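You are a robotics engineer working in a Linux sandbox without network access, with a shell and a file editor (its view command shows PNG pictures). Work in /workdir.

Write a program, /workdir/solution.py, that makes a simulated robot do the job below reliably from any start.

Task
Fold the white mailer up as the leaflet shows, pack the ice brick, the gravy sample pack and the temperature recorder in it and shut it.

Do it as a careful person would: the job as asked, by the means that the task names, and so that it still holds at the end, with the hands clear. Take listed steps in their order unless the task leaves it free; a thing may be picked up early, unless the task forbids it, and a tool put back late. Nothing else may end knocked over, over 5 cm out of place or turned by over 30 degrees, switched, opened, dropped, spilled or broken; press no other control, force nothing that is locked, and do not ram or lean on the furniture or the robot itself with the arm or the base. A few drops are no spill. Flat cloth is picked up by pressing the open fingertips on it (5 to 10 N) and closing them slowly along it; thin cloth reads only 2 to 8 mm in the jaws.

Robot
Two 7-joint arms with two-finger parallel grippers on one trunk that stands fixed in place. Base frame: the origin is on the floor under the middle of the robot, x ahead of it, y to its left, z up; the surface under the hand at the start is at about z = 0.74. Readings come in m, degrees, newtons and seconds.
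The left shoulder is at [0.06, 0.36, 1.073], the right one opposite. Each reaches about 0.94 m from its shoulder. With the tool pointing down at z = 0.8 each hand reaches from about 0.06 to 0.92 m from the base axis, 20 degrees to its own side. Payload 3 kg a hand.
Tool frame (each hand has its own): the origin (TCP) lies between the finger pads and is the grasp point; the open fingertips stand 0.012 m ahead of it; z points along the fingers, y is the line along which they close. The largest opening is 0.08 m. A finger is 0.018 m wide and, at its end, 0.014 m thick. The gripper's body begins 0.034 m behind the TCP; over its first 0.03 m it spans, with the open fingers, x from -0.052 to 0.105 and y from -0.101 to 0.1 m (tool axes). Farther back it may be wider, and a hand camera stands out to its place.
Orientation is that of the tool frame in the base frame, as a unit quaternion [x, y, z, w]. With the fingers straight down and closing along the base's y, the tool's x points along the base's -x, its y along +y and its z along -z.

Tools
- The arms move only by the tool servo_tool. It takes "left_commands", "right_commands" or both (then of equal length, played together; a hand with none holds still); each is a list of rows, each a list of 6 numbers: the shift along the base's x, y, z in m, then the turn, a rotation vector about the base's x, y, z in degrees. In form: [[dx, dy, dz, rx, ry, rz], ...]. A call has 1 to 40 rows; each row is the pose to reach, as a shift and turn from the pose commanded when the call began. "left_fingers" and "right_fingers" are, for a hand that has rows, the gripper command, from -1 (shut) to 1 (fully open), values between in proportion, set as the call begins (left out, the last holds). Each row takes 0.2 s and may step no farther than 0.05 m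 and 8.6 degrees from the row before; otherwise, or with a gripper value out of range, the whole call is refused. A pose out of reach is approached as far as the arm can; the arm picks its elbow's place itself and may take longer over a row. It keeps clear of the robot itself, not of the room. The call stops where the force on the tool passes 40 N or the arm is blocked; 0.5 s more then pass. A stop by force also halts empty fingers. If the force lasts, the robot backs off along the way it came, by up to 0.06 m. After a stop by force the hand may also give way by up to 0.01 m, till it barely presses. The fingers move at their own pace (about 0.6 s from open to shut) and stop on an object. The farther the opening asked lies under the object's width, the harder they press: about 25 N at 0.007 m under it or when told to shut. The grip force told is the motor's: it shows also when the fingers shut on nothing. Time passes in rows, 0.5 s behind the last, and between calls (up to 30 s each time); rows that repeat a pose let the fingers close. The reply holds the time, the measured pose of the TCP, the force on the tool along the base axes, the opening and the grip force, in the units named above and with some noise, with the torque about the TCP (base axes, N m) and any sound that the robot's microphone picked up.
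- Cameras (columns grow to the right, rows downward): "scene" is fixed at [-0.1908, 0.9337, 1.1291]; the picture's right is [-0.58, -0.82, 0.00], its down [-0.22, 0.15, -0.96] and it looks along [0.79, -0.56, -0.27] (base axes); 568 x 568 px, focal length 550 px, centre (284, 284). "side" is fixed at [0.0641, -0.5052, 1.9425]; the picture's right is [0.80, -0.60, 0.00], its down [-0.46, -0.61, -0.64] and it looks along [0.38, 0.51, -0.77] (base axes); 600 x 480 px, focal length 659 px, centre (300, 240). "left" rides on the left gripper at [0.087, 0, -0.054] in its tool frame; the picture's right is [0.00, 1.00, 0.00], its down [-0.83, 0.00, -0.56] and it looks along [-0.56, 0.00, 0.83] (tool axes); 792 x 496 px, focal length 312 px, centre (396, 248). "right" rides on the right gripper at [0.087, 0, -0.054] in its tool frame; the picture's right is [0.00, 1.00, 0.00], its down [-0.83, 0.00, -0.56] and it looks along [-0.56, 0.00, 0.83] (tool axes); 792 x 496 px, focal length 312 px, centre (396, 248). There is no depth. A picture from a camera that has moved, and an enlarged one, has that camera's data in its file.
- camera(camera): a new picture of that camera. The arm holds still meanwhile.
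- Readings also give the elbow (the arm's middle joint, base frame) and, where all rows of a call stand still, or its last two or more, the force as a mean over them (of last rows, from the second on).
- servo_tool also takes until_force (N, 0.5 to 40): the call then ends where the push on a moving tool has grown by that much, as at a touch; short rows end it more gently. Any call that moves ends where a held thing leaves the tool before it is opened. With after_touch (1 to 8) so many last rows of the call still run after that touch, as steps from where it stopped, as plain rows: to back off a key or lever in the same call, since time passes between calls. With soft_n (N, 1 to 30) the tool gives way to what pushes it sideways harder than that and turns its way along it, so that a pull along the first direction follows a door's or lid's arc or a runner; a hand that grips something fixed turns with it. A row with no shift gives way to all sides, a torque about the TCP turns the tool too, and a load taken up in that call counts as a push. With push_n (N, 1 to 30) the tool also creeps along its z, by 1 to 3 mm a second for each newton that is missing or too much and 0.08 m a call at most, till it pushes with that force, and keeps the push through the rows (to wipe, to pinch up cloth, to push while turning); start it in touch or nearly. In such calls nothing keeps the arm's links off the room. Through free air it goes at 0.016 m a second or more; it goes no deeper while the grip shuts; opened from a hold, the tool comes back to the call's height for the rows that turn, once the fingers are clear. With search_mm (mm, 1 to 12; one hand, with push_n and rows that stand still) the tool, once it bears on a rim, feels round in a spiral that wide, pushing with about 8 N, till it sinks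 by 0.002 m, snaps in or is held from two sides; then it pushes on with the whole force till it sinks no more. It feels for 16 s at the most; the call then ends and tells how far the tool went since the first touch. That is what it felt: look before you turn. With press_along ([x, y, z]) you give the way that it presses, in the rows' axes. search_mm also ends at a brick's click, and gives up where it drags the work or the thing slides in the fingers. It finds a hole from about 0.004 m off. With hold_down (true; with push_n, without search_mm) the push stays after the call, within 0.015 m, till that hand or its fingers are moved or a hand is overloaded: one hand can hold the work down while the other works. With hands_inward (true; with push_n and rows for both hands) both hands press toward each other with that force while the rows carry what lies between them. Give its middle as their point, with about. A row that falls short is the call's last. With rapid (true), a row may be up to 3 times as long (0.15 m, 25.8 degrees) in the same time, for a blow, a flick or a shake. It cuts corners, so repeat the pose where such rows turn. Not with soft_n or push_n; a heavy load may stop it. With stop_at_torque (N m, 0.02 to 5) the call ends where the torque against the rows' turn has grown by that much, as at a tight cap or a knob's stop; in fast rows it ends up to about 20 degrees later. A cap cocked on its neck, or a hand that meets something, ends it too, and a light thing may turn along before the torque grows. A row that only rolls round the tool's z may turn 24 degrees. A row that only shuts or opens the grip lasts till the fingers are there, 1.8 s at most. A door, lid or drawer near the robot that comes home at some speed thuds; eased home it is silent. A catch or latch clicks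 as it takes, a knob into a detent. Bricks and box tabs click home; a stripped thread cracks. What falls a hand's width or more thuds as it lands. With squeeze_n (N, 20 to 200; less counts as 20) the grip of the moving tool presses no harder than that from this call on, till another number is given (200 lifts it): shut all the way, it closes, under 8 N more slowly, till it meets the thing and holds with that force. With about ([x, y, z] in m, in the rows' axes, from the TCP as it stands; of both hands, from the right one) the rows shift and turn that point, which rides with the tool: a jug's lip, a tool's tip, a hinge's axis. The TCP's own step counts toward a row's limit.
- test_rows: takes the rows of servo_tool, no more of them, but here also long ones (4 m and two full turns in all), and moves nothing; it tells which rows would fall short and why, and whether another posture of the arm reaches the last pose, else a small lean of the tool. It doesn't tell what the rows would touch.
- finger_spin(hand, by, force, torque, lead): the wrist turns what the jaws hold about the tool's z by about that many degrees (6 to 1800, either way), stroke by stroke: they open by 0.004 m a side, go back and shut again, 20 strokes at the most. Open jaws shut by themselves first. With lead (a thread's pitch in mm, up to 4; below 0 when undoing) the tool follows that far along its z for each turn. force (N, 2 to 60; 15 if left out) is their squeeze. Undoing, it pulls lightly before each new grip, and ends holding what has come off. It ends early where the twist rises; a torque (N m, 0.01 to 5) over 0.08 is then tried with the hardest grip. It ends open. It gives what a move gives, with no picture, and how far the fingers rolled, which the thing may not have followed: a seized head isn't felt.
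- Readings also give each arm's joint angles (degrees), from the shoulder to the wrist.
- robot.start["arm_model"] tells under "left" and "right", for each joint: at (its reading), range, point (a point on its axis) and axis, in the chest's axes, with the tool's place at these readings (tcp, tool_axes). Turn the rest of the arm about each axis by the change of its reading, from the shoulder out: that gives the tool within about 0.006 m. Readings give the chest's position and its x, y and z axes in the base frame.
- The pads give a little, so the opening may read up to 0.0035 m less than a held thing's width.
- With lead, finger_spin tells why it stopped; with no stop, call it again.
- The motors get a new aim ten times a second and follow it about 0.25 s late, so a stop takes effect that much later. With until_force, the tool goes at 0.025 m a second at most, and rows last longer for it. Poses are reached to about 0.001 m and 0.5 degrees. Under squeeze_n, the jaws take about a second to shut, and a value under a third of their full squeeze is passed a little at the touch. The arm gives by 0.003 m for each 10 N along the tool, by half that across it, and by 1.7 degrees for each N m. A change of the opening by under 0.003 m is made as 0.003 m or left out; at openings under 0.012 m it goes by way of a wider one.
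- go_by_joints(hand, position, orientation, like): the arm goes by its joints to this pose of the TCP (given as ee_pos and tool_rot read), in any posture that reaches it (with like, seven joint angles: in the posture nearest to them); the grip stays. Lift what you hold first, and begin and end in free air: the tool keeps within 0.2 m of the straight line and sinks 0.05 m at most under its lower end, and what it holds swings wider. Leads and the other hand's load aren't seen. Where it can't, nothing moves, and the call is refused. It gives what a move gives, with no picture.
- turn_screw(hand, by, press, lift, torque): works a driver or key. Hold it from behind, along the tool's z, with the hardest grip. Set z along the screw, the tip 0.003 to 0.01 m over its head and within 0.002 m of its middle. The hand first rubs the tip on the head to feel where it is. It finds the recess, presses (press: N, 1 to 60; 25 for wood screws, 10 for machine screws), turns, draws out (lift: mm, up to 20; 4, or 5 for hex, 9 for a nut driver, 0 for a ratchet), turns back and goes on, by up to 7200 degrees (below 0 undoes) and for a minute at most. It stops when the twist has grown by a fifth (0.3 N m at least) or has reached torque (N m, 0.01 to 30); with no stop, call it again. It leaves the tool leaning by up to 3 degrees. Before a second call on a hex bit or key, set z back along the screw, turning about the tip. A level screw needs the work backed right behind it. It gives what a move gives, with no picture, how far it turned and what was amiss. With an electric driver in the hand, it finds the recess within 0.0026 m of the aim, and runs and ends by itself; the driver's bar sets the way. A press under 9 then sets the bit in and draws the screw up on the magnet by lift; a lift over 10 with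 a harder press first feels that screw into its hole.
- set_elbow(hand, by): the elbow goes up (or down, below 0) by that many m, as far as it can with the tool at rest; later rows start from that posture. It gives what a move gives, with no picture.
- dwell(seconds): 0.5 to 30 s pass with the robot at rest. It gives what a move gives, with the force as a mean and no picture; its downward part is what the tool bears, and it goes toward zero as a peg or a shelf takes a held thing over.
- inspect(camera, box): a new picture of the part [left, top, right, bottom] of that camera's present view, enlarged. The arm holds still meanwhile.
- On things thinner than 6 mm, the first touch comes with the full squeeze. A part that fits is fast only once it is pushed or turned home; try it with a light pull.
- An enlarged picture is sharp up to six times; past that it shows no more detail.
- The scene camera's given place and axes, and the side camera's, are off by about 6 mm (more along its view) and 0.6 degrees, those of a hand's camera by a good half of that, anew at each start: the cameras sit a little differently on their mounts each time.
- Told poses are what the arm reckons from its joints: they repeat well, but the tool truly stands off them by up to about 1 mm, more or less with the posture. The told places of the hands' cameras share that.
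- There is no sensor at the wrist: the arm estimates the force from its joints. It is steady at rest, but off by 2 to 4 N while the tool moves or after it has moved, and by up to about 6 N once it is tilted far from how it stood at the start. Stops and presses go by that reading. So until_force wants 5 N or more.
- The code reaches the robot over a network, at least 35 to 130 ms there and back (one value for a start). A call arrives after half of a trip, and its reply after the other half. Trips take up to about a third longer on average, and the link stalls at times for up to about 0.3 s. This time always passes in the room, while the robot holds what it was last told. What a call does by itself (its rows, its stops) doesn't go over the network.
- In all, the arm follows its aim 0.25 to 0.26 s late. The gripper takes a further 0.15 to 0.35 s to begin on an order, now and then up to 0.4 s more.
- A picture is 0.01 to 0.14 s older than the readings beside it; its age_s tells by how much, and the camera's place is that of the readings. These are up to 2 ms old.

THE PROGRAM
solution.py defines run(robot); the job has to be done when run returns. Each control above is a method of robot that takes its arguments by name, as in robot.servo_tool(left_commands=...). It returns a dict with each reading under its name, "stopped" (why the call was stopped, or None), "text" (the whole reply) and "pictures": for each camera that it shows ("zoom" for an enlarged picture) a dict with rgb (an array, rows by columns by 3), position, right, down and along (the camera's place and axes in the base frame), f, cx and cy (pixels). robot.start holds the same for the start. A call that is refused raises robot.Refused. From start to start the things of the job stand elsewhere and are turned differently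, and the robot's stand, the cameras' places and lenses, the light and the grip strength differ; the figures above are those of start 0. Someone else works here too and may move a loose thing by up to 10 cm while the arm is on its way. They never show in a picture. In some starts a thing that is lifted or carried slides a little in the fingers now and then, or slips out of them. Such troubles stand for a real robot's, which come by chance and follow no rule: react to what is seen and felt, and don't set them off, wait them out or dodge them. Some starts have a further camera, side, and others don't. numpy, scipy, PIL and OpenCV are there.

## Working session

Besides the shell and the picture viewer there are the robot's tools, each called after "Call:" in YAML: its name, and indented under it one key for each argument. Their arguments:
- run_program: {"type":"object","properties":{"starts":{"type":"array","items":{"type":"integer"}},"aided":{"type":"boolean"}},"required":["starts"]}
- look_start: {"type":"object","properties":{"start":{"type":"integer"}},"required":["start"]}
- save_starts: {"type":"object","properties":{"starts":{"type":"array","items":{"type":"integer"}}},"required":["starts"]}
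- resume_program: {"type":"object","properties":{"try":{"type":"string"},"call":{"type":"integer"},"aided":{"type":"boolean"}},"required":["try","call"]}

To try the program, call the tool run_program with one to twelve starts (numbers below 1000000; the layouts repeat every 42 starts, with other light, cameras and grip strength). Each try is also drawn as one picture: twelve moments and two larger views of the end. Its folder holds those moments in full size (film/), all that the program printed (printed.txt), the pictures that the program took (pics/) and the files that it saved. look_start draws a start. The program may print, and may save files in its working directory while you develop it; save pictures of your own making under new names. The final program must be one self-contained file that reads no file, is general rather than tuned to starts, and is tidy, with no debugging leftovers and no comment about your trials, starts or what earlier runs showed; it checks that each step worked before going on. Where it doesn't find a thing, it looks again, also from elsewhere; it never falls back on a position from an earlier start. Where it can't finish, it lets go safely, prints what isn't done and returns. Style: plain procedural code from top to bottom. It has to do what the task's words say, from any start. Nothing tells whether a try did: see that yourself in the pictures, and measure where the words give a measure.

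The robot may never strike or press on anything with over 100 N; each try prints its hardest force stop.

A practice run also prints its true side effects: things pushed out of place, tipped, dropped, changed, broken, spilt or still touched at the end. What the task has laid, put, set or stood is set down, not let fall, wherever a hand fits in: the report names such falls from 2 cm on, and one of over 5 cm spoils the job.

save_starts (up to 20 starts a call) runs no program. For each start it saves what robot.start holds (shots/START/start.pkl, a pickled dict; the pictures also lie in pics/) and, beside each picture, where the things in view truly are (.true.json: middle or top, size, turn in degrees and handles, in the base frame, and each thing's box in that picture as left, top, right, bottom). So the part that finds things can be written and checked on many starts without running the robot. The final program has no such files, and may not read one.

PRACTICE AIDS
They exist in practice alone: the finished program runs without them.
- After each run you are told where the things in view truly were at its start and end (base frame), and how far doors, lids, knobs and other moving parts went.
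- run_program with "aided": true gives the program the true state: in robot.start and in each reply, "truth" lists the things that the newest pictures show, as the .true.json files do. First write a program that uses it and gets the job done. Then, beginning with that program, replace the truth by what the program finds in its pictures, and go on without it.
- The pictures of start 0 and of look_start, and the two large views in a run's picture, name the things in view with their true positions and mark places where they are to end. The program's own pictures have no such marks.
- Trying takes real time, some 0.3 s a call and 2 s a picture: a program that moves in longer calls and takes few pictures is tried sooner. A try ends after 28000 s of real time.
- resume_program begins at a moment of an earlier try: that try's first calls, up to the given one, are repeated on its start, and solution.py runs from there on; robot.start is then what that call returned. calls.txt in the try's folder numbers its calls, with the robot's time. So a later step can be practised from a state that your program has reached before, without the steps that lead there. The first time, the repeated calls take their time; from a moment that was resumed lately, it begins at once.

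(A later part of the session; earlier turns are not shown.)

```bash
cd /workdir && sed -n 900,1520p dev/sol.py
```

```text
    go(RIGHT, [S.pose[RIGHT] + offset(-5, 0, 5), raised(S.pose[RIGHT] + offset(-15, 0), 130)], step=20)
    go(RIGHT, pose(RIGHT, -20, -275, 150, 180))


def is_packed(name):
    """Whether the item's colour shows inside the walls, and none of it over them."""
    view = look(RIGHT, pose(RIGHT, -15, -20, 290, -90))
    rows, columns = np.nonzero(item_colours(view, name)[0])
    points = np.abs(turned(on_level(view, np.c_[columns, rows], BERTH[name][2] + SIZE[name][2]) - S.place[:2], -S.place[2]))
    inside, near = (points < (62, 92)).all(1).sum(), (points < (90, 110)).all(1).sum()
    return inside > 150 and inside > 0.9 * near


# ---------------------------------------------------------------- holding and moving the mailer

def front_grip(hand, fold=88.0, flip=0.0, lift=0.7, push=0.0):
    """The pose of the hand that pinches the front wall, with that wall folded and the floor flipped up about the back crease."""
    dx, y, height, twist = S.grip
    direction = 180 - flip - fold
    x, z = V(HALF_FLOOR, HALF_CARD) + (2 * HALF_FLOOR - push) * unit(180 - flip) + height * unit(direction)
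    return pose(hand, x + dx, y, z + lift, 90 * SIGN[hand] + twist, 90 - direction, 0)


def update_grip(hand):
    """Notes how the mailer, as last seen, sits in the hand."""
    miss = S.pose[hand] - front_grip(hand)
    S.grip = S.grip + V(*turned(miss[:2], -S.place[2]), 0, wrap(miss[3]))


def pinches_card(hand):
    return 1.2 < opening(hand) < 5


def pinch_front(hand):
    """Takes the front wall near the hand's own end of it, from the other hand if that has it, and stands it upright."""
    other, k = OTHER[hand], SIGN[hand]
    taking_over = S.job[other] == 'front'
    if not taking_over:
        look(hand)
    y = next((y for y in (FRONT_GRIP, 30, -40) if np.linalg.norm(spot(-75, y * k, 0)[:2] - SHOULDER[hand]) > 300), -70)
    grip, S.grip = S.grip, V(0, y * k, 54, 0)
    fold = 88 if taking_over else np.clip(S.folds['front'] + 16, 60, 88)
    q = front_grip(hand, fold, lift=0)
    inward = offset(0, -16 * k * taking_over)       # takes the camera down inside a raised side wall
    over = q + V(*rotation(q).apply([0, 0, -45]), 0, 0, 0) + inward
    if taking_over:
        go(hand, raised(over, 200) + offset(-20, 90 * k))
    travel(hand, over, 40 if taking_over else 80, 130 if taking_over else 170)
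    go(hand, [q + inward, q], step=12)
    jaws(hand, 0)
    if not pinches_card(hand):
        S.grip = grip
        raise Setback('the fingers missed the front wall')
    S.job[hand] = 'front'
    S.grip[2] += measured(hand)[2] - q[2]
    if taking_over:
        release_front(other)
        go_home(other)
    go(hand, front_grip(hand, lift=0), step=4)
    go(hand, front_grip(hand, lift=-2), step=0.7, rest=3)
    S.grip[2] = measured(hand)[2] - TABLE - HALF_CARD
    go(hand, front_grip(hand))
    S.folds['front'] = 88
    S.unsure = S.unsure - {'front'} | {'back'}


def release_front(*hands):
    for hand in hands:
        if S.job[hand] == 'front':
            S.job[hand] = None
            if S.job[OTHER[hand]] != 'front':
                expect(front=88 if S.locked else 62)
            jaws(hand, 40 if S.locked or S.job[OTHER[hand]] else 80)
            go(hand, S.pose[hand] + offset(0, 0, 110), step=25)


def off_leaflet(place, more=()):
    """The place, shifted as far as the mailer and some more points of its frame need to clear the leaflet's stand."""
    points = np.r_[rim_points(place, S.folds)[0][:, :2], place[:2] + turned(np.reshape(more, (-1, 2)), place[2])]
    return place - V(1, 1, 0) * max((points - S.leaflet).min(1).max() + 20, 0)


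def push_place():
    return off_leaflet(PUSH_PLACE, [(0, 330), (100, 250), (-100, 250)])


def route(start, goal):
    count = int(max(abs(goal[2] - start[2]) / 6, np.linalg.norm(goal[:2] - start[:2]) / 25)) + 2
    return [off_leaflet(place) for place in np.linspace(start, goal, count)]


def carry(hand, goal):
    """Drags the mailer to a place by its front wall, which is lifted a little."""
    way = [front_grip(hand, lift=8)]
    for place in route(S.place, goal):
        S.place = place
        way.append(front_grip(hand, lift=8))
    expect(back=S.folds['back'])
    go(hand, way, step=25, turn=6)
    if abs(elbow_error(hand)) <= 75:
        mind_posture(hand)
    go(hand, front_grip(hand), step=4)


def hold_front(hand, goal):
    """Has a hand pinch the front wall at its own end, with the mailer at the goal."""
    other = OTHER[hand]
    for _ in range(6):
        if S.job[hand] != 'front':
            pinch_front(hand)
        if np.linalg.norm(S.place[:2] - goal[:2]) > 12 or abs(S.place[2] - goal[2]) > 3:
            go_home(other)
            carry(hand, goal)
        sound = pinches_card(hand) and abs(elbow_error(hand)) < 40
        if sound and S.unsure:
            look(other)
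        if not sound or abs(S.grip[1] - FRONT_GRIP * SIGN[hand]) > 12 or abs(S.grip[0]) > 5:
            go_home(other)
            release_front(hand)
        elif np.linalg.norm(S.place[:2] - goal[:2]) <= 12 and abs(S.place[2] - goal[2]) <= 3:
            return
    raise Setback('the mailer does not stay in the fingers')


def hold_side(hand):
    """Has a hand pinch its side wall near the front."""
    if S.job[hand] != 'side':
        def grip(z, out):
            return pose(hand, -44, (95 + out) * SIGN[hand], z, 180)

        release_side(OTHER[hand])
        look(hand)
        go(hand, grip(300, 120))
        go(hand, [grip(130, 120), grip(100, 18)], 60)
        go(hand, [grip(56, 18), grip(56, 0)], step=12)
        jaws(hand, 0)
        S.job[hand] = 'side'
        if not 7 < opening(hand) < 12:
            raise Setback('the fingers missed the side wall')


def release_side(hand):
    if S.job[hand] == 'side':
        S.job[hand], k = None, SIGN[hand]
        jaws(hand, 60)
        go(hand, [S.pose[hand] + offset(x, y * k, z) for x, y, z in ((0, 18, 0), (0, 18, 45), (-40, 60, 60), (-40, 170, 110))], step=25)
        visit(hand, above(hand))


# ---------------------------------------------------------------- front and back wall

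def front_edge(hand, fold, depth, lean, over, y=0.0, radial=True):
    """The fingertips' inner edge that deep under the front wall's edge, and pushed `over` past it toward the crease."""
    c, s = unit(fold)
    r, z = V(68.8 * c + HALF_CARD * s, HALF_CARD + 68.8 * s - HALF_CARD * c) - over * (V(c, s) if radial else V(1, 0))
    r, z = V(r, z) - depth * V(np.sin(np.radians(lean)), 1)
    # A slight lean to the side lets a single corner slide on the table.
    return pose(hand, -HALF_FLOOR - r, y, z + 0.7, 180, np.hypot(lean, 1.2), 180 + np.degrees(np.arctan2(1.2, lean)), (-9, 0, TIP))


def front_face(hand, fold, lean, y):
    c, s = unit(fold)
    return pose(hand, -HALF_FLOOR - 55.8 * c - HALF_CARD * s, y, HALF_CARD + 55.8 * s - HALF_CARD * c, 180, lean, 180, (-9, 0, TIP))


def raise_front():
    """Chooses the hand that lifts the front wall and its lean, and the X, camera side and lean of the one that holds."""
    look(RIGHT)
    backhand, forehand, left_lifts = (RIGHT, 25, 38, 180, 38), (RIGHT, 30, 28, 0, 21), (LEFT, 15, 28, 0, 21)
    plans = ([left_lifts, backhand] if S.place[2] < -38 else [backhand, forehand, left_lifts] if S.place[2] < 50
             else [forehand, backhand, left_lifts])

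    def feasible(worker, most, x, camera, holder_lean):
        return (can_reach(OTHER[worker], [pose(OTHER[worker], x, 0, 15, camera, holder_lean, 0)])
                and can_reach(worker, [front_edge(worker, 0, 0, 1.2, -7), front_face(worker, 110, most, 0)]))

    plans = [plan for plan in plans if plan not in S.out_of_reach] or plans
    plan = next((plan for plan in plans if feasible(*plan)), plans[0])
    try:
        lift_front(*plan)
    except OutOfReach:
        S.out_of_reach.add(plan)
        raise


def curl_front(hand):
    """Feels for the table and the front wall's edge, and lifts that by friction, so that it stays a little way up."""
    def edge(fold, depth, over):
        return front_edge(hand, fold, depth, 1.2, over) + V(0, 0, table, 0, 0, 0)

    table = 0.0
    go(hand, edge(0, -5, -7), 40, step=10, rest=1)
    go(hand, edge(0, 1.6, -7), step=1.2, rest=2)
    table = (measured(hand) - edge(0, 0, -7))[2]
    for over in (6.3, 7.3, 8.3):
        go(hand, [edge(0, 0.4, -7), edge(0, 0.4, 5)], step=1.5, rest=1)
        S.place = S.place + offset(np.clip(in_mailer(measured(hand))[0] - in_mailer(edge(0, 0, 0))[0], -3, 3), 0)[:3]
        go(hand, [edge(a, 0.4 + 0.02 * a, over + 0.02 * a) for a in (0, 0, 1.2, 2.5, 4, 6.5, 9, 12, 15, 18, 21, 24, 27)], rest=5)
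        held_up = np.linalg.norm((measured(hand) - S.pose[hand])[:3]) > 3
        go(hand, edge(26, 0.7, -20), step=4)
        if held_up:
            return table
        go(hand, edge(0, -4, -9), step=10)
        go(hand, edge(0, 0, -7), step=1.2)
    raise Setback('the front wall slips off the fingers')


def lift_front(worker, most, x, camera, holder_lean):
    """One hand holds the floor down. The other starts the front wall, then gets under it and folds it over."""
    def edge(fold, depth, over):
        return front_edge(worker, fold, depth, lean(fold), over, y, False) + V(0, 0, table, 0, 0, 0)

    def lean(fold):
        return 1.2 + most * np.interp(fold, (start, 70, 110), (0, 0.7, 1))

    holder = OTHER[worker]
    ready, high = raised(front_edge(worker, 0, 0, 1.2, -30), 50), pose(holder, x + 60, 0, 160, camera, holder_lean, 0)
    under_forearm = [ready + offset(0, -260, 150), ready + offset(0, -180), ready]
    way_in = under_forearm if camera == 180 else [raised(ready, 250), ready]
    y = 48 * SIGN[worker] if camera == 180 else 0      # passes the holding hand's camera
    go_home(worker)
    with suppress(OutOfReach):
        go(holder, high)
    press(holder, x, 0, camera, holder_lean, 0, 29, preload=7)
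    go(worker, way_in, 80, rest=1)
    check_unmoved(worker)
    start, table = S.folds['front'], 0.0
    expect(front=62)
    if start < 5:
        start, table = 6, curl_front(worker)
    go(worker, edge(start, 0, -25) + offset(0, 0, 15), 40, step=15)
    go(worker, [edge(start, 1.7, -9), edge(start, 5.7, -6)], step=3)
    way = [edge(start, 5.7, over) for over in np.linspace(-5, 4, 6)]
    way += [edge(a, np.interp(a, (40, 70), (5.7, 13)), np.interp(a, (40, 70), (4, 0))) for a in np.linspace(start, 70, 17)]
    go(worker, way + [front_face(worker, a, lean(a), y) for a in range(75, 111, 5)], rest=2)
    dwell(6)
    go(worker, [front_face(worker, a, lean(a), y) for a in range(110, 60, -10)])
    go(worker, ready, step=15)
    go(worker, way_in[::-1] + [HOME[worker]])
    unpress(holder)
    with suppress(OutOfReach):
        go(holder, high)
    go_home(holder)
    go_home(worker)


def front_is_up():
    look(RIGHT)
    return S.folds['front'] > 45


def crease_back():
    """With the lid held down, flips the floor up by its front wall; laid back, the floor raises the back wall."""
    def flipped(flip):
        return front_grip(LEFT, np.interp(flip, (0, 15, 30, 45, 60, 75, 90, 100), (102, 97, 85, 70, 55, 38, 23, 15)), flip, 0,
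                          np.interp(flip, (0, 15, 45, 90), (0, 1.5, 2, 1.5)))

    hold_front(LEFT, off_leaflet(CREASE_PLACE))
    press(RIGHT, 225, 0, -50, 22, -50, 26, preload=2)
    expect(back=58, lid=0)
    flips = np.linspace(0, 100, 21)
    with suppress(Setback):         # however far the floor got, it is laid down again
        go(LEFT, [front_grip(LEFT, fold) for fold in (93, 98, 102)] + [flipped(a) for a in flips], step=10, turn=5, rest=2)
        dwell(6)
    if not pinches_card(LEFT):
        raise Setback('the front wall slipped out of the fingers')
    flip = min(flips, key=lambda a: np.linalg.norm((flipped(a) - S.pose[LEFT])[:3]))
    go(LEFT, [flipped(a) for a in np.arange(flip, min(flip, 65) - 1, -5)], step=15, rest=2)
    unpress(RIGHT)
    go(RIGHT, [S.pose[RIGHT] + offset(80, -60, 40), HOME[RIGHT]])
    down = [a for a in (*range(60, 9, -5), 6, 3, 1.5, 0) if a <= flip]
    go(LEFT, [front_grip(LEFT, np.interp(a, (0, 65), (88, 50)), a) for a in down], step=15, rest=2)


def back_is_creased():
    look(RIGHT)
    return S.folds['back'] > 25


def fold_back():
    """With a side wall held down, pushes the back wall over till its ears give way, and holds it there."""
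    def pushing(fold):
        q = pose(RIGHT, 0, 0, 0, 180, 90 - np.clip(fold - 63, 2, 84), 0)
        return touching(q, 'back', HALF_FLOOR + np.interp(fold, (65, 118), (165, 56)), 40, {'back': fold}, 50)

    hold_front(LEFT, push_place())
    go_home(RIGHT)
    go(LEFT, [front_grip(LEFT, fold) for fold in (95, 102, 108)], rest=2)
    dwell(5)
    go(LEFT, [front_grip(LEFT, fold) for fold in (95, 86, 80)])
    release_front(LEFT)
    press(LEFT, 0, 205, 90, 15, 90, 20, height=230)
    expect(back=S.folds['back'])
    look(RIGHT)
    start = min(S.folds['back'] - 6, 80)
    depth = 22.5 + 4 * S.back_pushes
    S.back_pushes += 1
    expect(**{'back': 91, 'lid': 0, 'left back ear': -24, 'right back ear': -24})
    go(RIGHT, raised(pushing(start) + offset(75, -170), 250), 50)
    go(RIGHT, [pushing(start) + offset(75, -30, 30), pushing(start) + offset(30, 0), pushing(start)], step=25)
    go(RIGHT, [pushing(a) for a in np.linspace(start, 138, 19)], step=12, rest=1)
    go(RIGHT, pushing(138) + offset(-0.3 * depth, 0, -depth), step=1.5, rest=3)
    dwell(15)
    go(RIGHT, [pushing(a) for a in np.linspace(138, 75, 10)], step=12)
    go(RIGHT, [S.pose[RIGHT] + offset(70, 0), S.pose[RIGHT] + offset(70, -120, 130)], step=25)
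    unpress(LEFT)
    go_home(LEFT)


def back_is_up():
    look(RIGHT)
    return S.folds['back'] > 83


# ---------------------------------------------------------------- ears and side walls

def swing_ear(hand, wall):
    """Turns one ear in with the shut fingertips."""
    k, end, name = SIGN[hand], 1 if wall == 'back' else -1, f'{hand} {wall} ear'
    q = level(hand, 90 * k - 12 * k * end, 74)

    def at(fold, off=0.0):
        a, b = (touching(q, name, end * x, 133 * k, {name: fold}, off=off) for x in (90, 110))
        return a + (b - a) * (TABLE + 47.5 - a[2]) / (b[2] - a[2])

    start, out = min(0, S.folds[name]), offset(0, 50 * k, 5)
    go(hand, [at(start, 14) + out, at(start, 14)], 0, step=25)
    go(hand, [at(a) for a in np.linspace(start, 95, 10)], step=10, rest=5)
    go(hand, [at(a) for a in np.linspace(95, 50, 4)] + [at(50) + out], step=15)


def fold_ears(hand):
    """Turns both ears of a side in, then drives the open fingers between them to fold them far over."""
    k = SIGN[hand]
    hold_front(OTHER[hand], SIDE_PLACE[hand])
    go(hand, [level(hand, 90 * k, 74, 0, 260 * k, 160), level(hand, 90 * k, 74, 0, 220 * k, 60)])
    S.unsure |= {'back', f'{hand} back ear', f'{hand} front ear'}
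    for wall in ('back', 'front'):
        if S.folds[f'{hand} {wall} ear'] < 40:
            swing_ear(hand, wall)
    expect(**{f'{hand} back ear': 82, f'{hand} front ear': 86})
    go(hand, level(hand, 90 * k, 74, 0, 160 * k, 42), 56, step=25, rest=2)
    go(hand, level(hand, 90 * k, 74, 0, 73.3 * k, 42), step=7, rest=1)
    dwell(15)
    go(hand, [level(hand, 90 * k, 74, 0, 170 * k, 42), level(hand, 90 * k, 74, 0, 230 * k, 120)], step=15)


def ears_are_in(hand):
    look(hand, beside(hand))
    return min(S.folds[f'{hand} back ear'], S.folds[f'{hand} front ear']) > 70


def raise_side(hand):
    """The holding hand tips the mailer so that one finger gets under the side; that finger folds it up and over."""
    other, k = OTHER[hand], SIGN[hand]

    def finger(y, z, lean=38.0):
        return pose(hand, -5, y * k, z, 180, lean, 90 * k, (0, 40 * k, TIP))

    def under(fold):
        return finger(*(V(SIDE_CREASE, HALF_CARD) + 122 * unit(fold) + HALF_CARD * unit(fold - 90)))

    def bending(fold):
        return finger(SIDE_CREASE + 2 - 50 * unit(fold)[1], 72 + 50 * unit(fold)[0] + 0.08 * fold, 38 + 0.2 * fold)

    def tipped(part):
        return swung(front_grip(other, flip=6 * part), spot(0, -SIDE_CREASE * k, 0), (6 * part * k, 0, 0))

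    hold_front(other, SIDE_PLACE[hand])
    expect(**{'back': S.folds['back'], f'{hand} outer': 45, f'{hand} top': 23, f'{hand} inner': 2})
    go(hand, [finger(275, 220), finger(262, 100)], 80)
    move({hand: [finger(262, 60), finger(262, 20)], other: [tipped(0.5), tipped(1)]}, step=20)
    go(hand, finger(262, 13), step=3)
    go(hand, finger(221, 13), step=8)
    move({hand: [under(a) for a in (14, 21, 28)], other: [tipped(part) for part in (0.67, 0.33, 0)]}, step=15)
    go(hand, [under(a) for a in np.linspace(28, 90, 12)], step=12, rest=2)
    go(hand, [bending(a) for a in np.linspace(0, 60, 6)], step=12, rest=2)
    dwell(4)
    go(hand, [bending(30), bending(0), finger(130, 128), finger(175, 135), finger(240, 135)], step=15)


def side_is_up(hand):
    look(hand)
    return S.folds[f'{hand} outer'] > 30


def nudge_back(hand):
    """Pushes the back wall upright by the tuck flap, so that its ear sinks into the side wall's pocket."""
    def at(fold, y=72):
        return touching(level(hand, 90 * SIGN[hand], 74), 'tuck', 280, y * SIGN[hand], {'back': fold})

    start = S.folds['back'] - 10
    go(hand, at(start, 220), 0, step=30)
    go(hand, [at(start, 160), at(start)], step=25)
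    go(hand, [at(a) for a in np.linspace(start, 91, 6)], step=15, rest=3)
    go(hand, [at(a) for a in np.linspace(91, 80, 5)] + [at(78, 160)], step=10)
    go(hand, at(78, 240))


def roll_side(hand):
    """Rolls the inner wall down between the jaws, squeezes the double wall and presses it till its tabs click."""
    k = SIGN[hand]

    def astride(lean, z, gap=46.0, y=100.3):
        return pose(hand, -5, y * k, z, 180, lean, 90 * k, (0, k * gap / 2, TIP))

    hold_front(OTHER[hand], SIDE_PLACE[hand])
    if S.folds['back'] < 86:
        nudge_back(hand)
    clicks = S.clicks
    expect(**{'back': 88, f'{hand} outer': 70, f'{hand} top': 60, f'{hand} inner': 60})
    go(hand, [astride(52, 250, y=270), astride(52, 150, y=260), astride(52, 90, y=250), astride(52, 46, y=225)], 46, step=25)
    go(hand, [astride(52, z, y=y) for y, z in ((170, 46), (135, 50), (115, 54), (100.3, 56))], step=10, rest=1)
    go(hand, [astride(lean, z) for lean, z in ((40, 55), (28, 52), (15, 43), (0, 35))], step=5, turn=4, rest=1)
    go(hand, astride(0, 31, 34), 34, step=2, rest=3)
    go(hand, astride(0, 30, 26), 26, step=2, rest=3)
    go(hand, astride(0, 30, 14), 0, rest=5)
    for attempt in range(6):        # the tabs catch on the floor; each new bite takes them farther
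        if opening(hand) > 9.8:
            dwell(0.5 + 2 * attempt)
        if opening(hand) > 9.8:
            go(hand, astride(0, 30, opening(hand)), opening(hand) + 8, rest=3)
            go(hand, astride(0, 30, 12), 0, rest=5)
    q = S.pose[hand].copy()
    q[:2] += 1.5 * (measured(hand) - q)[:2]
    q[2] = TABLE + 44
    for gap in (9.5, 9.0, 10, 9.3, 9.7, 0, 12, 9.5):
        if S.clicks < clicks + 2:
            go(hand, q, gap, rest=4)
            go(hand, q + offset(0, 0, -11), step=1.5, rest=3)
    go(hand, q, 40, rest=4)
    if S.clicks > clicks:
        go(hand, q + offset(0, 0, -13), step=2, rest=5)
        S.locked.add(hand)
        bound = {'back': 89.5, 'front': 89, f'{hand} top': 88, f'{hand} inner': 92, f'{hand} back ear': 90, f'{hand} front ear': 90}
        S.folds.update({**bound, f'{hand} outer': 90})
        S.bound.update(bound)
    go(hand, q + offset(-10, 0, 90), step=15)


def side_is_locked(hand):
    look(hand)
    return hand in S.locked and S.folds[f'{hand} outer'] > 83


def stand_for_packing():
    hand = RIGHT if S.job[RIGHT] == 'front' else LEFT
    hold_front(hand, V(min(PACK_PLACE[0], S.leaflet[0] - 230), *PACK_PLACE[1:]))
    release_front(hand)
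    go_home(LEFT)
    look(RIGHT)
    return True


# ---------------------------------------------------------------- the lid

def fold_tuck():
    """With the left wall held, pinches the tuck flap from the side and turns it about its crease."""
    hold_side(LEFT)
    expect(back=S.folds['back'], lid=S.folds['lid'])
    look(RIGHT, beside(RIGHT))
    axes, origin = (a[INDEX['lid']] for a in panel_frames(S.place, S.folds))
    crease, upright = origin + axes @ V(242.7, -68, 0), S.folds['back'] + S.folds['lid'] - 90

    def at(fold, out=0.0):
        q = V(*(crease + V(0, 0, 47)), *level(RIGHT, -90, 90)[3:])
        return swung(q, crease, (0, -upright - fold, 0)) + offset(0, -out)

    start = S.folds['tuck']
    expect(tuck=57, lid=S.folds['lid'])
    go(RIGHT, [at(start, 150), at(start, 50)], 40, step=30)
    go(RIGHT, at(start), step=12)
    jaws(RIGHT, 0)
    if not pinches_card(RIGHT):
        raise Setback('the fingers missed the tuck flap')
    go(RIGHT, [at(a) for a in np.linspace(start, 98, 15)], rest=2)
    dwell(8)
    go(RIGHT, [at(a) for a in np.linspace(98, 62, 6)])
    jaws(RIGHT, 40)
    go(RIGHT, [at(62, 60), at(30, 130), at(0, 150)], step=20)


def tuck_is_folded():
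    look(RIGHT, beside(RIGHT))
    return S.folds['tuck'] > 45


def fold_wing(hand):
    """With the far wall held, sweeps a wing in with the open jaws and squeezes it against the lid."""
    k, name = SIGN[hand], f'{hand} wing'
    hold_side(OTHER[hand])
    expect(back=S.folds['back'], lid=S.folds['lid'])
    look(hand, beside(hand))
    back, lid = S.folds['back'], S.folds['back'] + S.folds['lid']
    lid_x = HALF_FLOOR + WALL * unit(back)[0] + 65 * unit(lid)[0] + HALF_CARD

    def astride(y, gap=44.0, dx=0.0, z=135.0):
        return level(hand, 90 * k, 82, lid_x + 2 - gap / 2 + dx, y * k, z)

    def sweeping(fold):
        r, (c, s) = 48 + 8 * fold / 90, unit(fold)
        return astride(87 + r * c + HALF_CARD * s, dx=56 - r * s)

    expect(**{name: 93, 'lid': S.folds['lid']})
    go(hand, [astride(215, dx=68, z=155), astride(135, dx=68)], 44, step=25)
    go(hand, [sweeping(a) for a in np.linspace(0, 90, 9)] + [astride(58)], step=8, rest=1)
    go(hand, astride(58, 19), 16, step=4, rest=4)
    dwell(15)
    go(hand, astride(58), 44, step=4, rest=4)
    go(hand, astride(190), step=15)


def wing_is_folded(hand):
    look(hand, beside(hand))
    return S.folds[f'{hand} wing'] > 85


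def shut_lid():
    """The left hand backs the mailer. The right one takes the lid's corner between its jaws, which bends the
    tuck flap in, swings the lid down till the flap is behind the front wall, and presses it home."""
    gap, tuck = 42.0, 113.0
    release_side(LEFT)
    release_side(RIGHT)
    expect(back=S.folds['back'], lid=S.folds['lid'])
    look(RIGHT)
    hinge = V(HALF_FLOOR, HALF_CARD) + WALL * unit(S.folds['back'])

    def backing(off):
        return touching(level(LEFT, 70, 74), 'back', HALF_FLOOR + 48, 66, {}, off=off)

    def on_lid(fold, reach, tilt):
        x, z = hinge + reach * unit(90 + fold) + HALF_CARD * unit(fold)
        return pose(RIGHT, x, 0, z, -90, tilt, 180, (0, -gap / 2, TIP))

    def corner(fold):
        """How far along the lid one finger lies while the other holds the flap at its angle, and the hand's tilt."""
        tilt = 0.55 * max(fold, 0)
        inset = np.linalg.solve(np.c_[unit(90 + fold), unit(90 + fold + tuck)], gap * unit(180 + tilt))[0]
        return LID + HALF_CARD * np.tan(np.radians(tuck / 2)) - inset, tilt

    visit(LEFT, beside(LEFT), 0)
    go(LEFT, [backing(25) + offset(0, 150, 40), backing(25) + offset(0, 90, 10), backing(15)], step=25)
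    go(LEFT, backing(-1), step=4)
    start = S.folds['back'] + S.folds['lid'] - 90
    expect(**{'lid': 90, 'tuck': 89, 'left wing': 91, 'right wing': 91})
    if start < 70:
        reach, tilt = corner(start)
        approach = [on_lid(start, reach, tilt) + offset(x, 0, z) for x, z in turned([(12, 75), (10, 50), (2, 20), (2, 0)], tilt)]
        travel(RIGHT, approach[0], gap, 265)
        go(RIGHT, approach[1:], step=8, rest=1)
        go(RIGHT, [on_lid(a, *corner(a)) for a in np.r_[np.linspace(start, 50, 11), np.linspace(51, 63, 10)]], step=10, rest=1)
        reach, tilt = corner(63)
        go(RIGHT, [on_lid(63 + 6 * t, reach, tilt * (1 - t)) for t in np.linspace(0, 1, 6)], step=10, rest=1)
    else:
        reach = corner(63)[0]
        travel(RIGHT, on_lid(66, reach, 0), gap, 200)
    go(RIGHT, [on_lid(a, reach, 0) for a in np.linspace(69, 90, 7)], step=8, rest=2)
    go(RIGHT, on_lid(94, reach, 0), step=2, rest=3)
    dwell(15)
    go(RIGHT, [S.pose[RIGHT] + offset(0, 0, z) for z in (10, 60)], step=8)
    go(LEFT, [S.pose[LEFT] + offset(20, 0), S.pose[LEFT] + offset(20, 120, 40)], step=20)
    go_home(LEFT)


def lid_is_shut():
    look(RIGHT)
    return S.folds['lid'] > 83 and min(S.folds[name] for name in ('tuck', 'left wing', 'right wing')) > 78


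# ---------------------------------------------------------------- the job

def achieve(act, check, *arguments):
    """Does a step till its check passes, three times at the most. A step without a check tells by itself."""
    for _ in range(3):
        for part in (act, check):
            try:
                if part and part(*arguments):
                    return
            except Setback as setback:
                print(f'Setback: {setback}')
                withdraw()
    raise Failure('three attempts failed')


def begin(robot):
    vars(S).update(
        robot=robot, reply=robot.start, pose=dict(HOME), job=dict.fromkeys(HANDS), clicks=0,
        mount={hand: np.zeros(6) for hand in HANDS}, brown={}, leaflet=None, table_corner=None, items={}, aside=set(),
        place=V(510, 200, 0), folds=dict.fromkeys(PANELS, 0.0), unsure=set(), grip=None, locked=set(), bound=set(),
        easing=[V(0, 0, 30)], out_of_reach=set(), back_pushes=0)
    S.pose = {hand: measured(hand) for hand in HANDS}


def job_steps():
    steps = [('finding the things', survey, None),
             ('making room', clear_table, None),
             ('the front wall', raise_front, front_is_up),
             ('the back crease', crease_back, back_is_creased),
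             ('the back wall', fold_back, back_is_up)]
    steps += [(f'the {hand} ears', fold_ears, ears_are_in, hand) for hand in (RIGHT, LEFT)]
    steps += [(f'the {hand} outer wall', raise_side, side_is_up, hand) for hand in (LEFT, RIGHT)]
    steps += [(f'the {hand} inner wall', roll_side, side_is_locked, hand) for hand in (RIGHT, LEFT)]
    steps += [('standing the tray for packing', stand_for_packing, None)]
    steps += [(f'packing the {name}', pack, is_packed, name) for name in SIZE]
    return steps + [('the tuck flap', fold_tuck, tuck_is_folded),
                    ('the right wing', fold_wing, wing_is_folded, RIGHT),
                    ('the left wing', fold_wing, wing_is_folded, LEFT),
                    ('shutting the lid', shut_lid, lid_is_shut)]


def run(robot):
    begin(robot)
    steps = job_steps()
    try:
        while steps:
            achieve(*steps[0][1:])
            steps.pop(0)
        print('The mailer is folded, packed and shut.')
    except (Failure, robot.Refused) as reason:
        print(f'Stopped: {reason}. Not done: {", ".join(step[0] for step in steps)}.')
    withdraw()
```

```bash
cd /workdir && cat dev/aid.py dev/build.py dev/brief.sh dev/seg.sh dev/sum.sh dev/vt1.py dev/p.py; ls runs | tail -30
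```

```text
# ================================================================ DEV ONLY
import pickle, base64, sys, time, os, copy, traceback, zlib
np.set_printoptions(precision=1, suppress=True, linewidth=250)
LOG = open('log.txt', 'w')
def log(*a):
    print(*a, file=LOG); LOG.flush()
TN = {'front': 'front wall', 'back': 'back wall', 'lid': 'lid', 'tuck': 'tuck flap'}
for _h in HANDS:
    TN.update({f'{_h} outer': f'{_h} outer wall', f'{_h} top': f'{_h} wall top', f'{_h} inner': f'{_h} inner wall',
               f'{_h} back ear': f'{_h} back ear', f'{_h} front ear': f'{_h} front ear', f'{_h} wing': f'{_h} lid wing'})
def short(n):
    w = n.split()
    return n if len(w) == 1 else w[0][0].upper() + ''.join(x[0] for x in w[1:])
D = SimpleNamespace(truth=None, t=0.0, k=0, n=0)
def where():
    f = sys._getframe(2); o = []
    while f and f.f_code.co_name not in ('achieve', '_achieve', 'run'):
        if f.f_code.co_name not in ('move', 'go', 'call', 'note', 'jaws', 'visit', 'travel', 'dwell'): o.append(f'{f.f_code.co_name}:{f.f_lineno}')
        f = f.f_back
    return '<'.join(o[:2])
class Proxy:
    def __init__(s, r): s.r = r; s.start = r.start; s.Refused = r.Refused
    def __getattr__(s, name):
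        def call(**k):
            try: r = getattr(s.r, name)(**k)
            except s.r.Refused as e:
                log('  REFUSED', name, where(), e); raise
            D.n += 1; D.t = r.get('time_s', D.t)
            if 'truth' in r and name in ('camera', 'inspect'): D.truth = {t['name']: t for t in r['truth']}
            o = f'  #{D.n} {D.t:.0f}s {name[:5]} {where()}'
            if name == 'test_rows': o += ' ' + ('SHORT ' + r['text'][:200].replace('\n', ' ') if 'fall short' in r['text'] else 'ok')
            for h in HANDS:
                if f'{h}_commands' in k and name == 'servo_tool':
                    p = 1000 * np.array(r[f'{h}_ee_pos'])
                    o += f" {h[0]}{len(k[f'{h}_commands'])} m{V(*in_mailer(p), p[2] - TABLE)} F{np.array(r[f'{h}_contact_force'])} g{1000 * r[f'{h}_finger_gap']:.1f}/{r[f'{h}_grip_force']:.0f} j{np.round(r[f'{h}_joint angles']).astype(int).tolist()}".replace(', ', ',')
            if name == 'dwell': o += ''.join(f" g{1000 * r[f'{h}_finger_gap']:.1f}" for h in HANDS)
            if name in ('set_elbow', 'go_by_joints'): o += f" {k['hand'][0]} {np.round(r[k['hand'] + '_joint angles']).astype(int).tolist()} e{1000 * np.array(r[k['hand'] + '_ee_pos']) - S.pose[k['hand']][:3]} {r['text'][:0]}"
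            if r.get('stopped'): o += ' STOP ' + str(r['stopped'])[:150]
            for line in r['text'].split('\n'):
                if line.startswith('heard'): o += ' ' + line
                if 'out of reach' in line or 'keep clear' in line or 'fell short' in line: o += ' !! ' + line[:200]
            log(re.sub(r'\[ +', '[', re.sub(r' +', ' ', o)))
            return r
        return call
def true_state():
    if not D.truth or 'white mailer' not in D.truth: return None, {}
    m = D.truth['white mailer']
    return (V(1000 * m['centre'][0], 1000 * m['centre'][1], wrap(m['yaw'] + 90, S.place[2])),
            {n: D.truth['white mailer ' + t]['now'] for n, t in TN.items() if 'white mailer ' + t in D.truth})
def state():
    d = {k: v for k, v in vars(S).items() if k != 'robot'}
    d['reply'] = {k: v for k, v in S.reply.items() if k not in ('pictures', 'truth', 'arm_model')}
    return copy.deepcopy(d)
def keep(kind, view, **more):
    os.makedirs('views', exist_ok=True)
    v = {k: x for k, x in vars(view).items() if k not in ('rgb', 'white', 'hidden')}
    pickle.dump(dict(view=v, S=state(), truth=D.truth, kind=kind, where=where(), **more), open(f'views/{D.n:04d}_{kind}.pkl', 'wb'))
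def snap(tag, cam='scene', keys=None):
    r = S.robot.camera(camera=cam); place, folds = true_state()
    log('S', tag, None if place is None else place - S.place, ' '.join(f'{short(n)}={a:.1f}' for n, a in folds.items() if keys is None or short(n) in keys))
    return r
_fit_mailer = fit_mailer
def fit_mailer(view, *a):
    keep('mailer', view, args=a)
    names = set(S.unsure); before = dict(S.folds); p0 = S.place.copy(); t = time.time()
    ok = _fit_mailer(view, *a)
    place, folds = true_state()
    o = f'V {view.hand[0]} {"ok" if ok else "VISIONFAIL"} a{agreement(view, S.place, S.folds):.2f}/{len(edge_strengths(view, S.place, S.folds))} {time.time() - t:.0f}s at{S.place} moved{S.place - p0}'
    if place is not None: o += f' err{S.place - place} tilt{D.truth["white mailer"]["tilt"]}'
    for n in PANELS:
        if n in names or (n in folds and abs(folds[n] - S.folds[n]) > 2.5):
            o += f' {short(n)}{"" if n in names else "?"}={S.folds[n]:.0f}' + (f'/{folds[n]:.0f}' if n in folds else '')
    log(re.sub(r'\[ +', '[', re.sub(r' +', ' ', o)))
    if not ok and place is not None and FALLBACK:
        S.place = place; S.folds.update(folds); S.unsure = set(); return True
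    return ok
_fit_item = fit_item
def fit_item(view, name):
    keep('item_' + name[0], view, name=name)
    i = _fit_item(view, name); o = f'I {name} {i}'
    if D.truth and name in D.truth:
        t = D.truth[name]; tr = V(1000 * t['centre'][0], 1000 * t['centre'][1], t['yaw'])
        if i is None: o += f' true{tr} box{t.get("box")}'
        else: d = i - tr; d[2] = wrap(2 * d[2]) / 2; o += f' err{d}'
    log(o); return i
_calibrate = calibrate
def calibrate(views):
    for i, v in enumerate(views): keep(f'cal{i}', v)
    ok = _calibrate(views); place, _ = true_state()
    log('CAL', ok, S.place, None if place is None else S.place - place, {h: S.mount[h].round(2).tolist() for h in HANDS},
        round(float(min(agreement(v, S.place, S.folds) for v in views)), 2), 'table', S.table_corner, 'leaflet', S.leaflet)
    return ok
_is_packed = is_packed
def is_packed(name):
    ok = _is_packed(name); o = f'P {name} {ok}'
    for n in SIZE:
        if D.truth and n in D.truth:
            t = D.truth[n]; c = 1000 * np.array(t['centre']); o += f' {n[0]}{V(*in_mailer(c), c[2] - TABLE, wrap(2 * (t["yaw"] - S.place[2])) / 2, t["tilt"])}'
    log(o); return ok
_withdraw = withdraw
def withdraw():
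    e = sys.exc_info()[1]
    log('WITHDRAW', repr(e))
    if e is not None and STRICT and 'not in the fingers' not in str(e) and 'met something' not in str(e) and 'has moved' not in str(e):
        for c in ('scene', LEFT, RIGHT): S.robot.camera(camera=c)
        raise SystemExit
    _withdraw()
_achieve = achieve
def achieve(act, check, *args):
    if act is move_aside: return _achieve(act, check, *args)
    D.k += 1
    if D.k <= SKIP: return
    pickle.dump(dict(S=state(), k=D.k - 1, n=D.n, t=D.t), open(f'state_{D.k - 1:02d}.pkl', 'wb'))
    if D.k > LAST + 1: raise SystemExit
    log(f'== {D.k - 1} {act.__name__} {args} after call {D.n} t={D.t:.1f}')
    def checked(*a):
        ok = check(*a); log('CHECK', check.__name__, ok if ok else 'FAILED')
        if not ok and STRICT: raise SystemExit
        return ok
    _achieve(act, checked if check else None, *args)
_begin = begin
def begin(robot):
    if BLOB:
        b = pickle.loads(zlib.decompress(base64.b64decode(BLOB))); vars(S).update(b['S']); S.robot = Proxy(robot); D.n = b['n']
    else: _begin(Proxy(robot))
_run = run
def run(robot):
    try: _run(robot)
    except SystemExit: log('EXIT')
    except Exception: log(traceback.format_exc()); raise
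    log('END', D.t, D.n)
# usage: build.py [from=RUN:STEP] [last=STEP] [strict=1] [fallback=1] [extra=file]
import sys,pickle,base64,zlib,glob
o=dict(a.split('=') for a in sys.argv[1:])
blob='';skip=0
if 'from' in o:
    r,k=o['from'].split(':'); d=glob.glob(f'/workdir/runs/{int(r):03d}_*')[0]; raw=open(f'{d}/state_{int(k):02d}.pkl','rb').read(); b=pickle.loads(raw)
    blob=base64.b64encode(zlib.compress(raw)).decode(); skip=int(o.get('as',b['k']))
    L=open(d+'/calls.txt').read().split('\n'); print('resume',d.split('/')[-1],'call',b['n'],'t',b['t'],'|',[l for l in L if l.startswith(f"{b['n']} ")])
s=open('/workdir/dev/sol.py').read()+open('/workdir/dev/aid.py').read()
s+=f"BLOB={blob!r}\nSKIP={skip}\nLAST={o.get('last',99)}\nSTRICT={o.get('strict',0)}\nFALLBACK={o.get('fallback',0)}\n"
if 'extra' in o: s+=open(o['extra']).read()
open('/workdir/solution.py','w').write(s)
#!/bin/bash
# troubles only
for d in /workdir/runs/$1_*; do echo "--- $(basename $d) $(tail -1 $d/log.txt)"; awk '/^==/{st=$2" "$3} /VISIONFAIL|CHECK.*FAIL|WITHDRAW [^N]|^EXIT|^Trace|Error|!!|REFUSED|STOP.*limit|left the tool/{ if ($0 ~ /roll_side.*left the tool/) next; print "[" st "] " $0}' $d/log.txt | sed -E 's/ tilt0//; s/ moved\[[^]]*\]//; s/ j\[[^]]*\]//g; s/stopped in //; s/approached as far as the arm can: //' | cut -c1-${W:-170} | head -${N:-6}; done
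#!/bin/bash
# seg.sh RUN_startN fromcall tocall
awk -v a=$2 -v b=$3 '{ if (match($0,/^ #[0-9]+/)) n=substr($0,3,RLENGTH-2)+0; if (n>=a && n<=b) print }' /workdir/runs/$1/log.txt | grep -v ' camer ' | sed -E 's/ tilt0//; s/ moved\[[^]]*\]//; s/stopped in //; s/ servo / /; s/<[a-z_]+:[0-9]+//; s/the force on the tool //; s/ \(the readings.*//; s/approached as far as the arm can: //' | cut -c1-${W:-170}
#!/bin/bash
# summary of a run's log: stage lines, checks, vision, stops
for d in "$@"; do echo "--- $d"; grep -E '^(==|V |CAL|P |CHECK.*FAIL|WITHDRAW|EXIT|END|Trace|  File|[A-Z][a-zA-Z]*Error)|STOP|!!|REFUSED|heard|SHORT' /workdir/runs/$d/log.txt | sed -E 's/ after call/ #/; s/ tilt0//; s/ moved\[[^]]*\]//; s/ [0-9]+s at/ at/; s/ j\[[^]]*\]//g' | cut -c1-${W:-200}; done
# load saved views of a run
import sys,json,pickle,glob,os,time; sys.path.insert(0,'/workdir/dev')
import sol
from sol import *
from PIL import Image
np.set_printoptions(precision=1,suppress=True,linewidth=200)
TN = {'front': 'front wall', 'back': 'back wall', 'lid': 'lid', 'tuck': 'tuck flap'}
for _h in HANDS:
    TN.update({f'{_h} outer': f'{_h} outer wall', f'{_h} top': f'{_h} wall top', f'{_h} inner': f'{_h} inner wall',
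               f'{_h} back ear': f'{_h} back ear', f'{_h} front ear': f'{_h} front ear', f'{_h} wing': f'{_h} lid wing'})
def short(n):
    w = n.split()
    return n if len(w) == 1 else w[0][0].upper() + ''.join(x[0] for x in w[1:])
def rundir(run):
    return glob.glob(f'/workdir/runs/{int(run):03d}_*')[0] if str(run).isdigit() else '/workdir/runs/'+run
def load(run,call):
    d=rundir(run); b=pickle.load(open(glob.glob(f'{d}/views/{call:04d}_*.pkl')[0],'rb'))
    vars(S).update(b['S']); v=b['view']; best=None
    for j in sorted(glob.glob(f'{d}/pics/*_{v["hand"]}.json')):
        J=json.load(open(j)); e=np.abs(1000*np.array(J['position'])-v['position']).sum()
        if e<0.02: best=(best or [])+[j]
    # the same pose may be used more than once: take the one of the same rank
    same=[f for f in sorted(glob.glob(f'{d}/views/*.pkl')) if np.abs(pickle.load(open(f,'rb'))['view']['position']-v['position']).sum()<0.02]
    calls=sorted({int(os.path.basename(f)[:4]) for f in same}); j=best[min(calls.index(call),len(best)-1)]
    J=json.load(open(j)); rgb=np.array(Image.open(j[:-4]+'png').convert('RGB'))
    class R:
        def camera(s,camera): return {'pictures':{camera:dict(rgb=rgb,position=v['position']/1000,right=v['axes'][0],down=v['axes'][1],along=v['axes'][2],f=v['focal'],cx=v['centre'][0]+.5,cy=v['centre'][1]+.5)}}
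    S.robot=R(); view=take_picture(v['hand']); T=b['truth']; place=folds=None
    if T and 'white mailer' in T:
        m=T['white mailer']; place=V(1000*m['centre'][0],1000*m['centre'][1],wrap(m['yaw']+90,S.place[2]))
        folds={n:T['white mailer '+t]['now'] for n,t in TN.items() if 'white mailer '+t in T}
    return view,place,folds,b,j
def overlay(view,place,folds,scale=2,crop=None):
    im=cv2.resize(view.rgb.astype(np.uint8),None,fx=scale,fy=scale,interpolation=cv2.INTER_CUBIC)
    _,px,n=visible_edges(view,place,folds)
    a,b,c=(sample(view.white,px+d*n) for d in(-2,1.2,2.5)); s=np.clip((a-np.minimum(b,c))/.12,0,1)
    for p,x in zip(px,s):
        if np.isnan(x): continue
        cv2.circle(im,tuple(int(round(t)) for t in (p+.5)*scale-.5),2,(int(255*(1-x)),int(200*x),0),-1)
    if crop is None:
        ok=px[(px>0).all(1)&(px<(792,496)).all(1)]; lo=np.maximum(ok.min(0)-25,0); hi=np.minimum(ok.max(0)+25,(792,496)); crop=(*lo,*hi)
    x0,y0,x1,y1=(int(t*scale) for t in crop); return im[y0:y1,x0:x1]
def sheet(ims,out,h=520):
    ims=[cv2.resize(i,None,fx=h/i.shape[0],fy=h/i.shape[0],interpolation=cv2.INTER_AREA) for i in ims]
    Image.fromarray(np.concatenate(ims,1)).save(out)
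import re
s=open('dev/sol.py').read()
def rep(a,b,n=1):
    global s
    assert s.count(a)>=1 and (n==0 or s.count(a)==n),(s.count(a),a)
    s=s.replace(a,b)
066_start3
067_start3
068_start3
069_start3
070_start3
071_start3
072_start3
073_start0
073_start3
074_start0
075_start0
076_start0
077_start10
077_start12
077_start14
077_start4
077_start6
077_start7
078_start1
078_start11
078_start13
078_start14
078_start15
078_start16
078_start2
078_start3
078_start5
078_start6
078_start8
078_start9
```

```bash
cd /workdir && python3 - <<'E'
s=open('dev/build.py').read()
s=s.replace("d=glob.glob(f'/workdir/runs/{int(r):03d}_*')[0];","d=glob.glob(f'/workdir/runs/{int(r):03d}_*')[0] if r.isdigit() else '/workdir/runs/'+r;")
open('dev/build.py','w').write(s)
E
W=230 dev/seg.sh 078_start13 296 322; sed -n 303,320p runs/078_start13/calls.txt | cut -c1-120; ls runs/078_start13
```

```text
 #296 720s roll_side:1328 l5 m[-2.7 95.2 44. ] F[-1.6 1.2 1.7] g12.3/0 j[43,29,-15,128,18,24,14] heard: click, click
 #297 723s roll_side:1329 l11 m[-2.5 95.5 38.1] F[-2.4 3.2 13.9] g9.5/3 j[43,30,-15,128,18,23,13]
 #298 725s roll_side:1330 l5 m[-3.5 95.2 43.6] F[-0.7 0.2 1. ] g39.5/0 j[43,29,-15,128,18,24,13]
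 #299 728s roll_side:1332 l12 m[-2.5 94. 37.4] F[-5.4 0.2 17.1] g39.5/0 j[42,30,-14,128,18,23,13]
 #300 730s roll_side:1337 l7 m[-13.5 95.3 134.1] F[-1.1 -0.1 -2.6] g39.5/0 j[47,16,-20,132,10,34,20]
 #301 734s look:648 l18 m[11. 175.2 299.9] F[-2.1 -1.5 0.8] g79.5/0 j[43,-3,-25,127,-2,56,-71]
 #302 736s go_by mind_posture:350 l [13, -3, 5, 127, 0, 56, -72] e[0.2 0.1 0. ] 
 #303 737s go_by mind_posture:350 l [-2, -3, 19, 127, 1, 56, -73] e[-0. -0. 0.1] 
V l ok a0.91/151 2s at[542. 28.5 0.1] err[-2. -0.5 0.1] back=90/89 Lo=92 Lt=88 Li=92/90
CHECK side_is_locked True
== 11 stand_for_packing () after call 304 t=736.7
 #305 741s go_home:357 l8 m[-72. 391.7 299.8] F[-2.2 -2.3 1.7] g79.5/0 j[-10,-21,2,146,1,55,-99]
 #306 742s go_by mind_posture:350 l [-22, -22, 14, 146, 6, 56, -103] e[-0.4 0.2 -0.1] 
 #307 743s carry:998 r5 m[-58.1 -70. 60.6] F[0.2 1.6 -1.5] g2.2/44 j[23,30,17,123,-22,28,-33]
 #308 744s carry:1001 r2 m[-57.7 -69.8 53.8] F[0. 1.3 -2.1] g2.2/44 j[23,31,17,123,-22,27,-33]
 #309 746s look:648 l7 m[10.1 174.9 299.9] F[-2.9 1.1 0.1] g79.5/0 j[-17,-6,28,129,3,56,-80]
 #310 747s go_by mind_posture:350 l [-9, -5, 21, 129, 2, 56, -80] e[0.1 0. -0.4] 
V l ok a0.92/149 2s at[545. 80.3 0.1] err[-2. -0.7 0.1] back=90/89
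 #312 751s release_front:972 r5 m[-58.1 -69.6 53.7] F[-0.1 1.3 -2.1] g40.2/0 j[23,31,17,123,-22,27,-32]
 #313 753s release_front:973 r5 m[-58.7 -69.7 163.5] F[0.1 0.9 -1.1] g40.3/0 j[18,17,23,125,-13,39,-39]
 #314 754s go_home:357 l7 m[-74.7 339.9 299.7] F[0.7 -2. 0.8] g79.5/0 j[-15,-21,7,146,3,55,-101]
 #315 756s go_by mind_posture:350 l [-23, -22, 14, 146, 6, 56, -103] e[-0.1 -0.3 0.4] 
 #316 758s look:648 r9 m[9.5 -176.9 299.3] F[0.6 1. -1.8] g80.0/0 j[8,4,20,118,-2,58,-61]
V r VISIONFAIL a0.03/220 6s at[545. 80.3 0.1] err[12. 162.3 9.1] tilt87 front=88/89
 #318 766s look:648 r5 m[9.3 -216.3 389.6] F[-0.7 1.6 -1.4] g80.0/0 j[6,-3,18,113,1,70,-66]
V r VISIONFAIL a0.03/214 9s at[545. 80.3 0.1] err[12. 203.3 10.1] tilt86 front=88/89
 #320 776s look:648 r10 m[-120.9 -155.7 389.7] F[-0.3 0.2 -1.3] g80.0/0 j[8,-19,27,128,9,69,0]
V r VISIONFAIL a0.07/234 7s at[545. 80.3 0.1] err[275. 311.3 -176.9] tilt120 front=88
WITHDRAW Setback('the mailer is not to be made out')
 #322 785s withdraw:413 l5 m[-74.6 339.9 299.5] F[-0.8 -0.2 1.3] g79.5/0 j[-23,-22,14,146,6,56,-103] heard: thud
303 736.7 s go_by_joints
304 736.8 s camera
305 740.7 s servo_tool
306 741.8 s go_by_joints
307 743.3 s servo_tool
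308 744.3 s servo_tool
309 746.2 s servo_tool
310 747.3 s go_by_joints
311 747.3 s camera
312 750.9 s servo_tool
313 752.6 s servo_tool
314 754.5 s servo_tool
315 755.6 s go_by_joints
316 757.9 s servo_tool
317 758.0 s camera
318 765.5 s servo_tool
319 765.6 s camera
320 776.2 s servo_tool
calls.txt
film
film.png
log.txt
pics
printed.txt
solution.py
state_00.pkl
state_01.pkl
state_02.pkl
state_03.pkl
state_04.pkl
state_05.pkl
state_06.pkl
state_07.pkl
state_08.pkl
state_09.pkl
state_10.pkl
state_11.pkl
views
```

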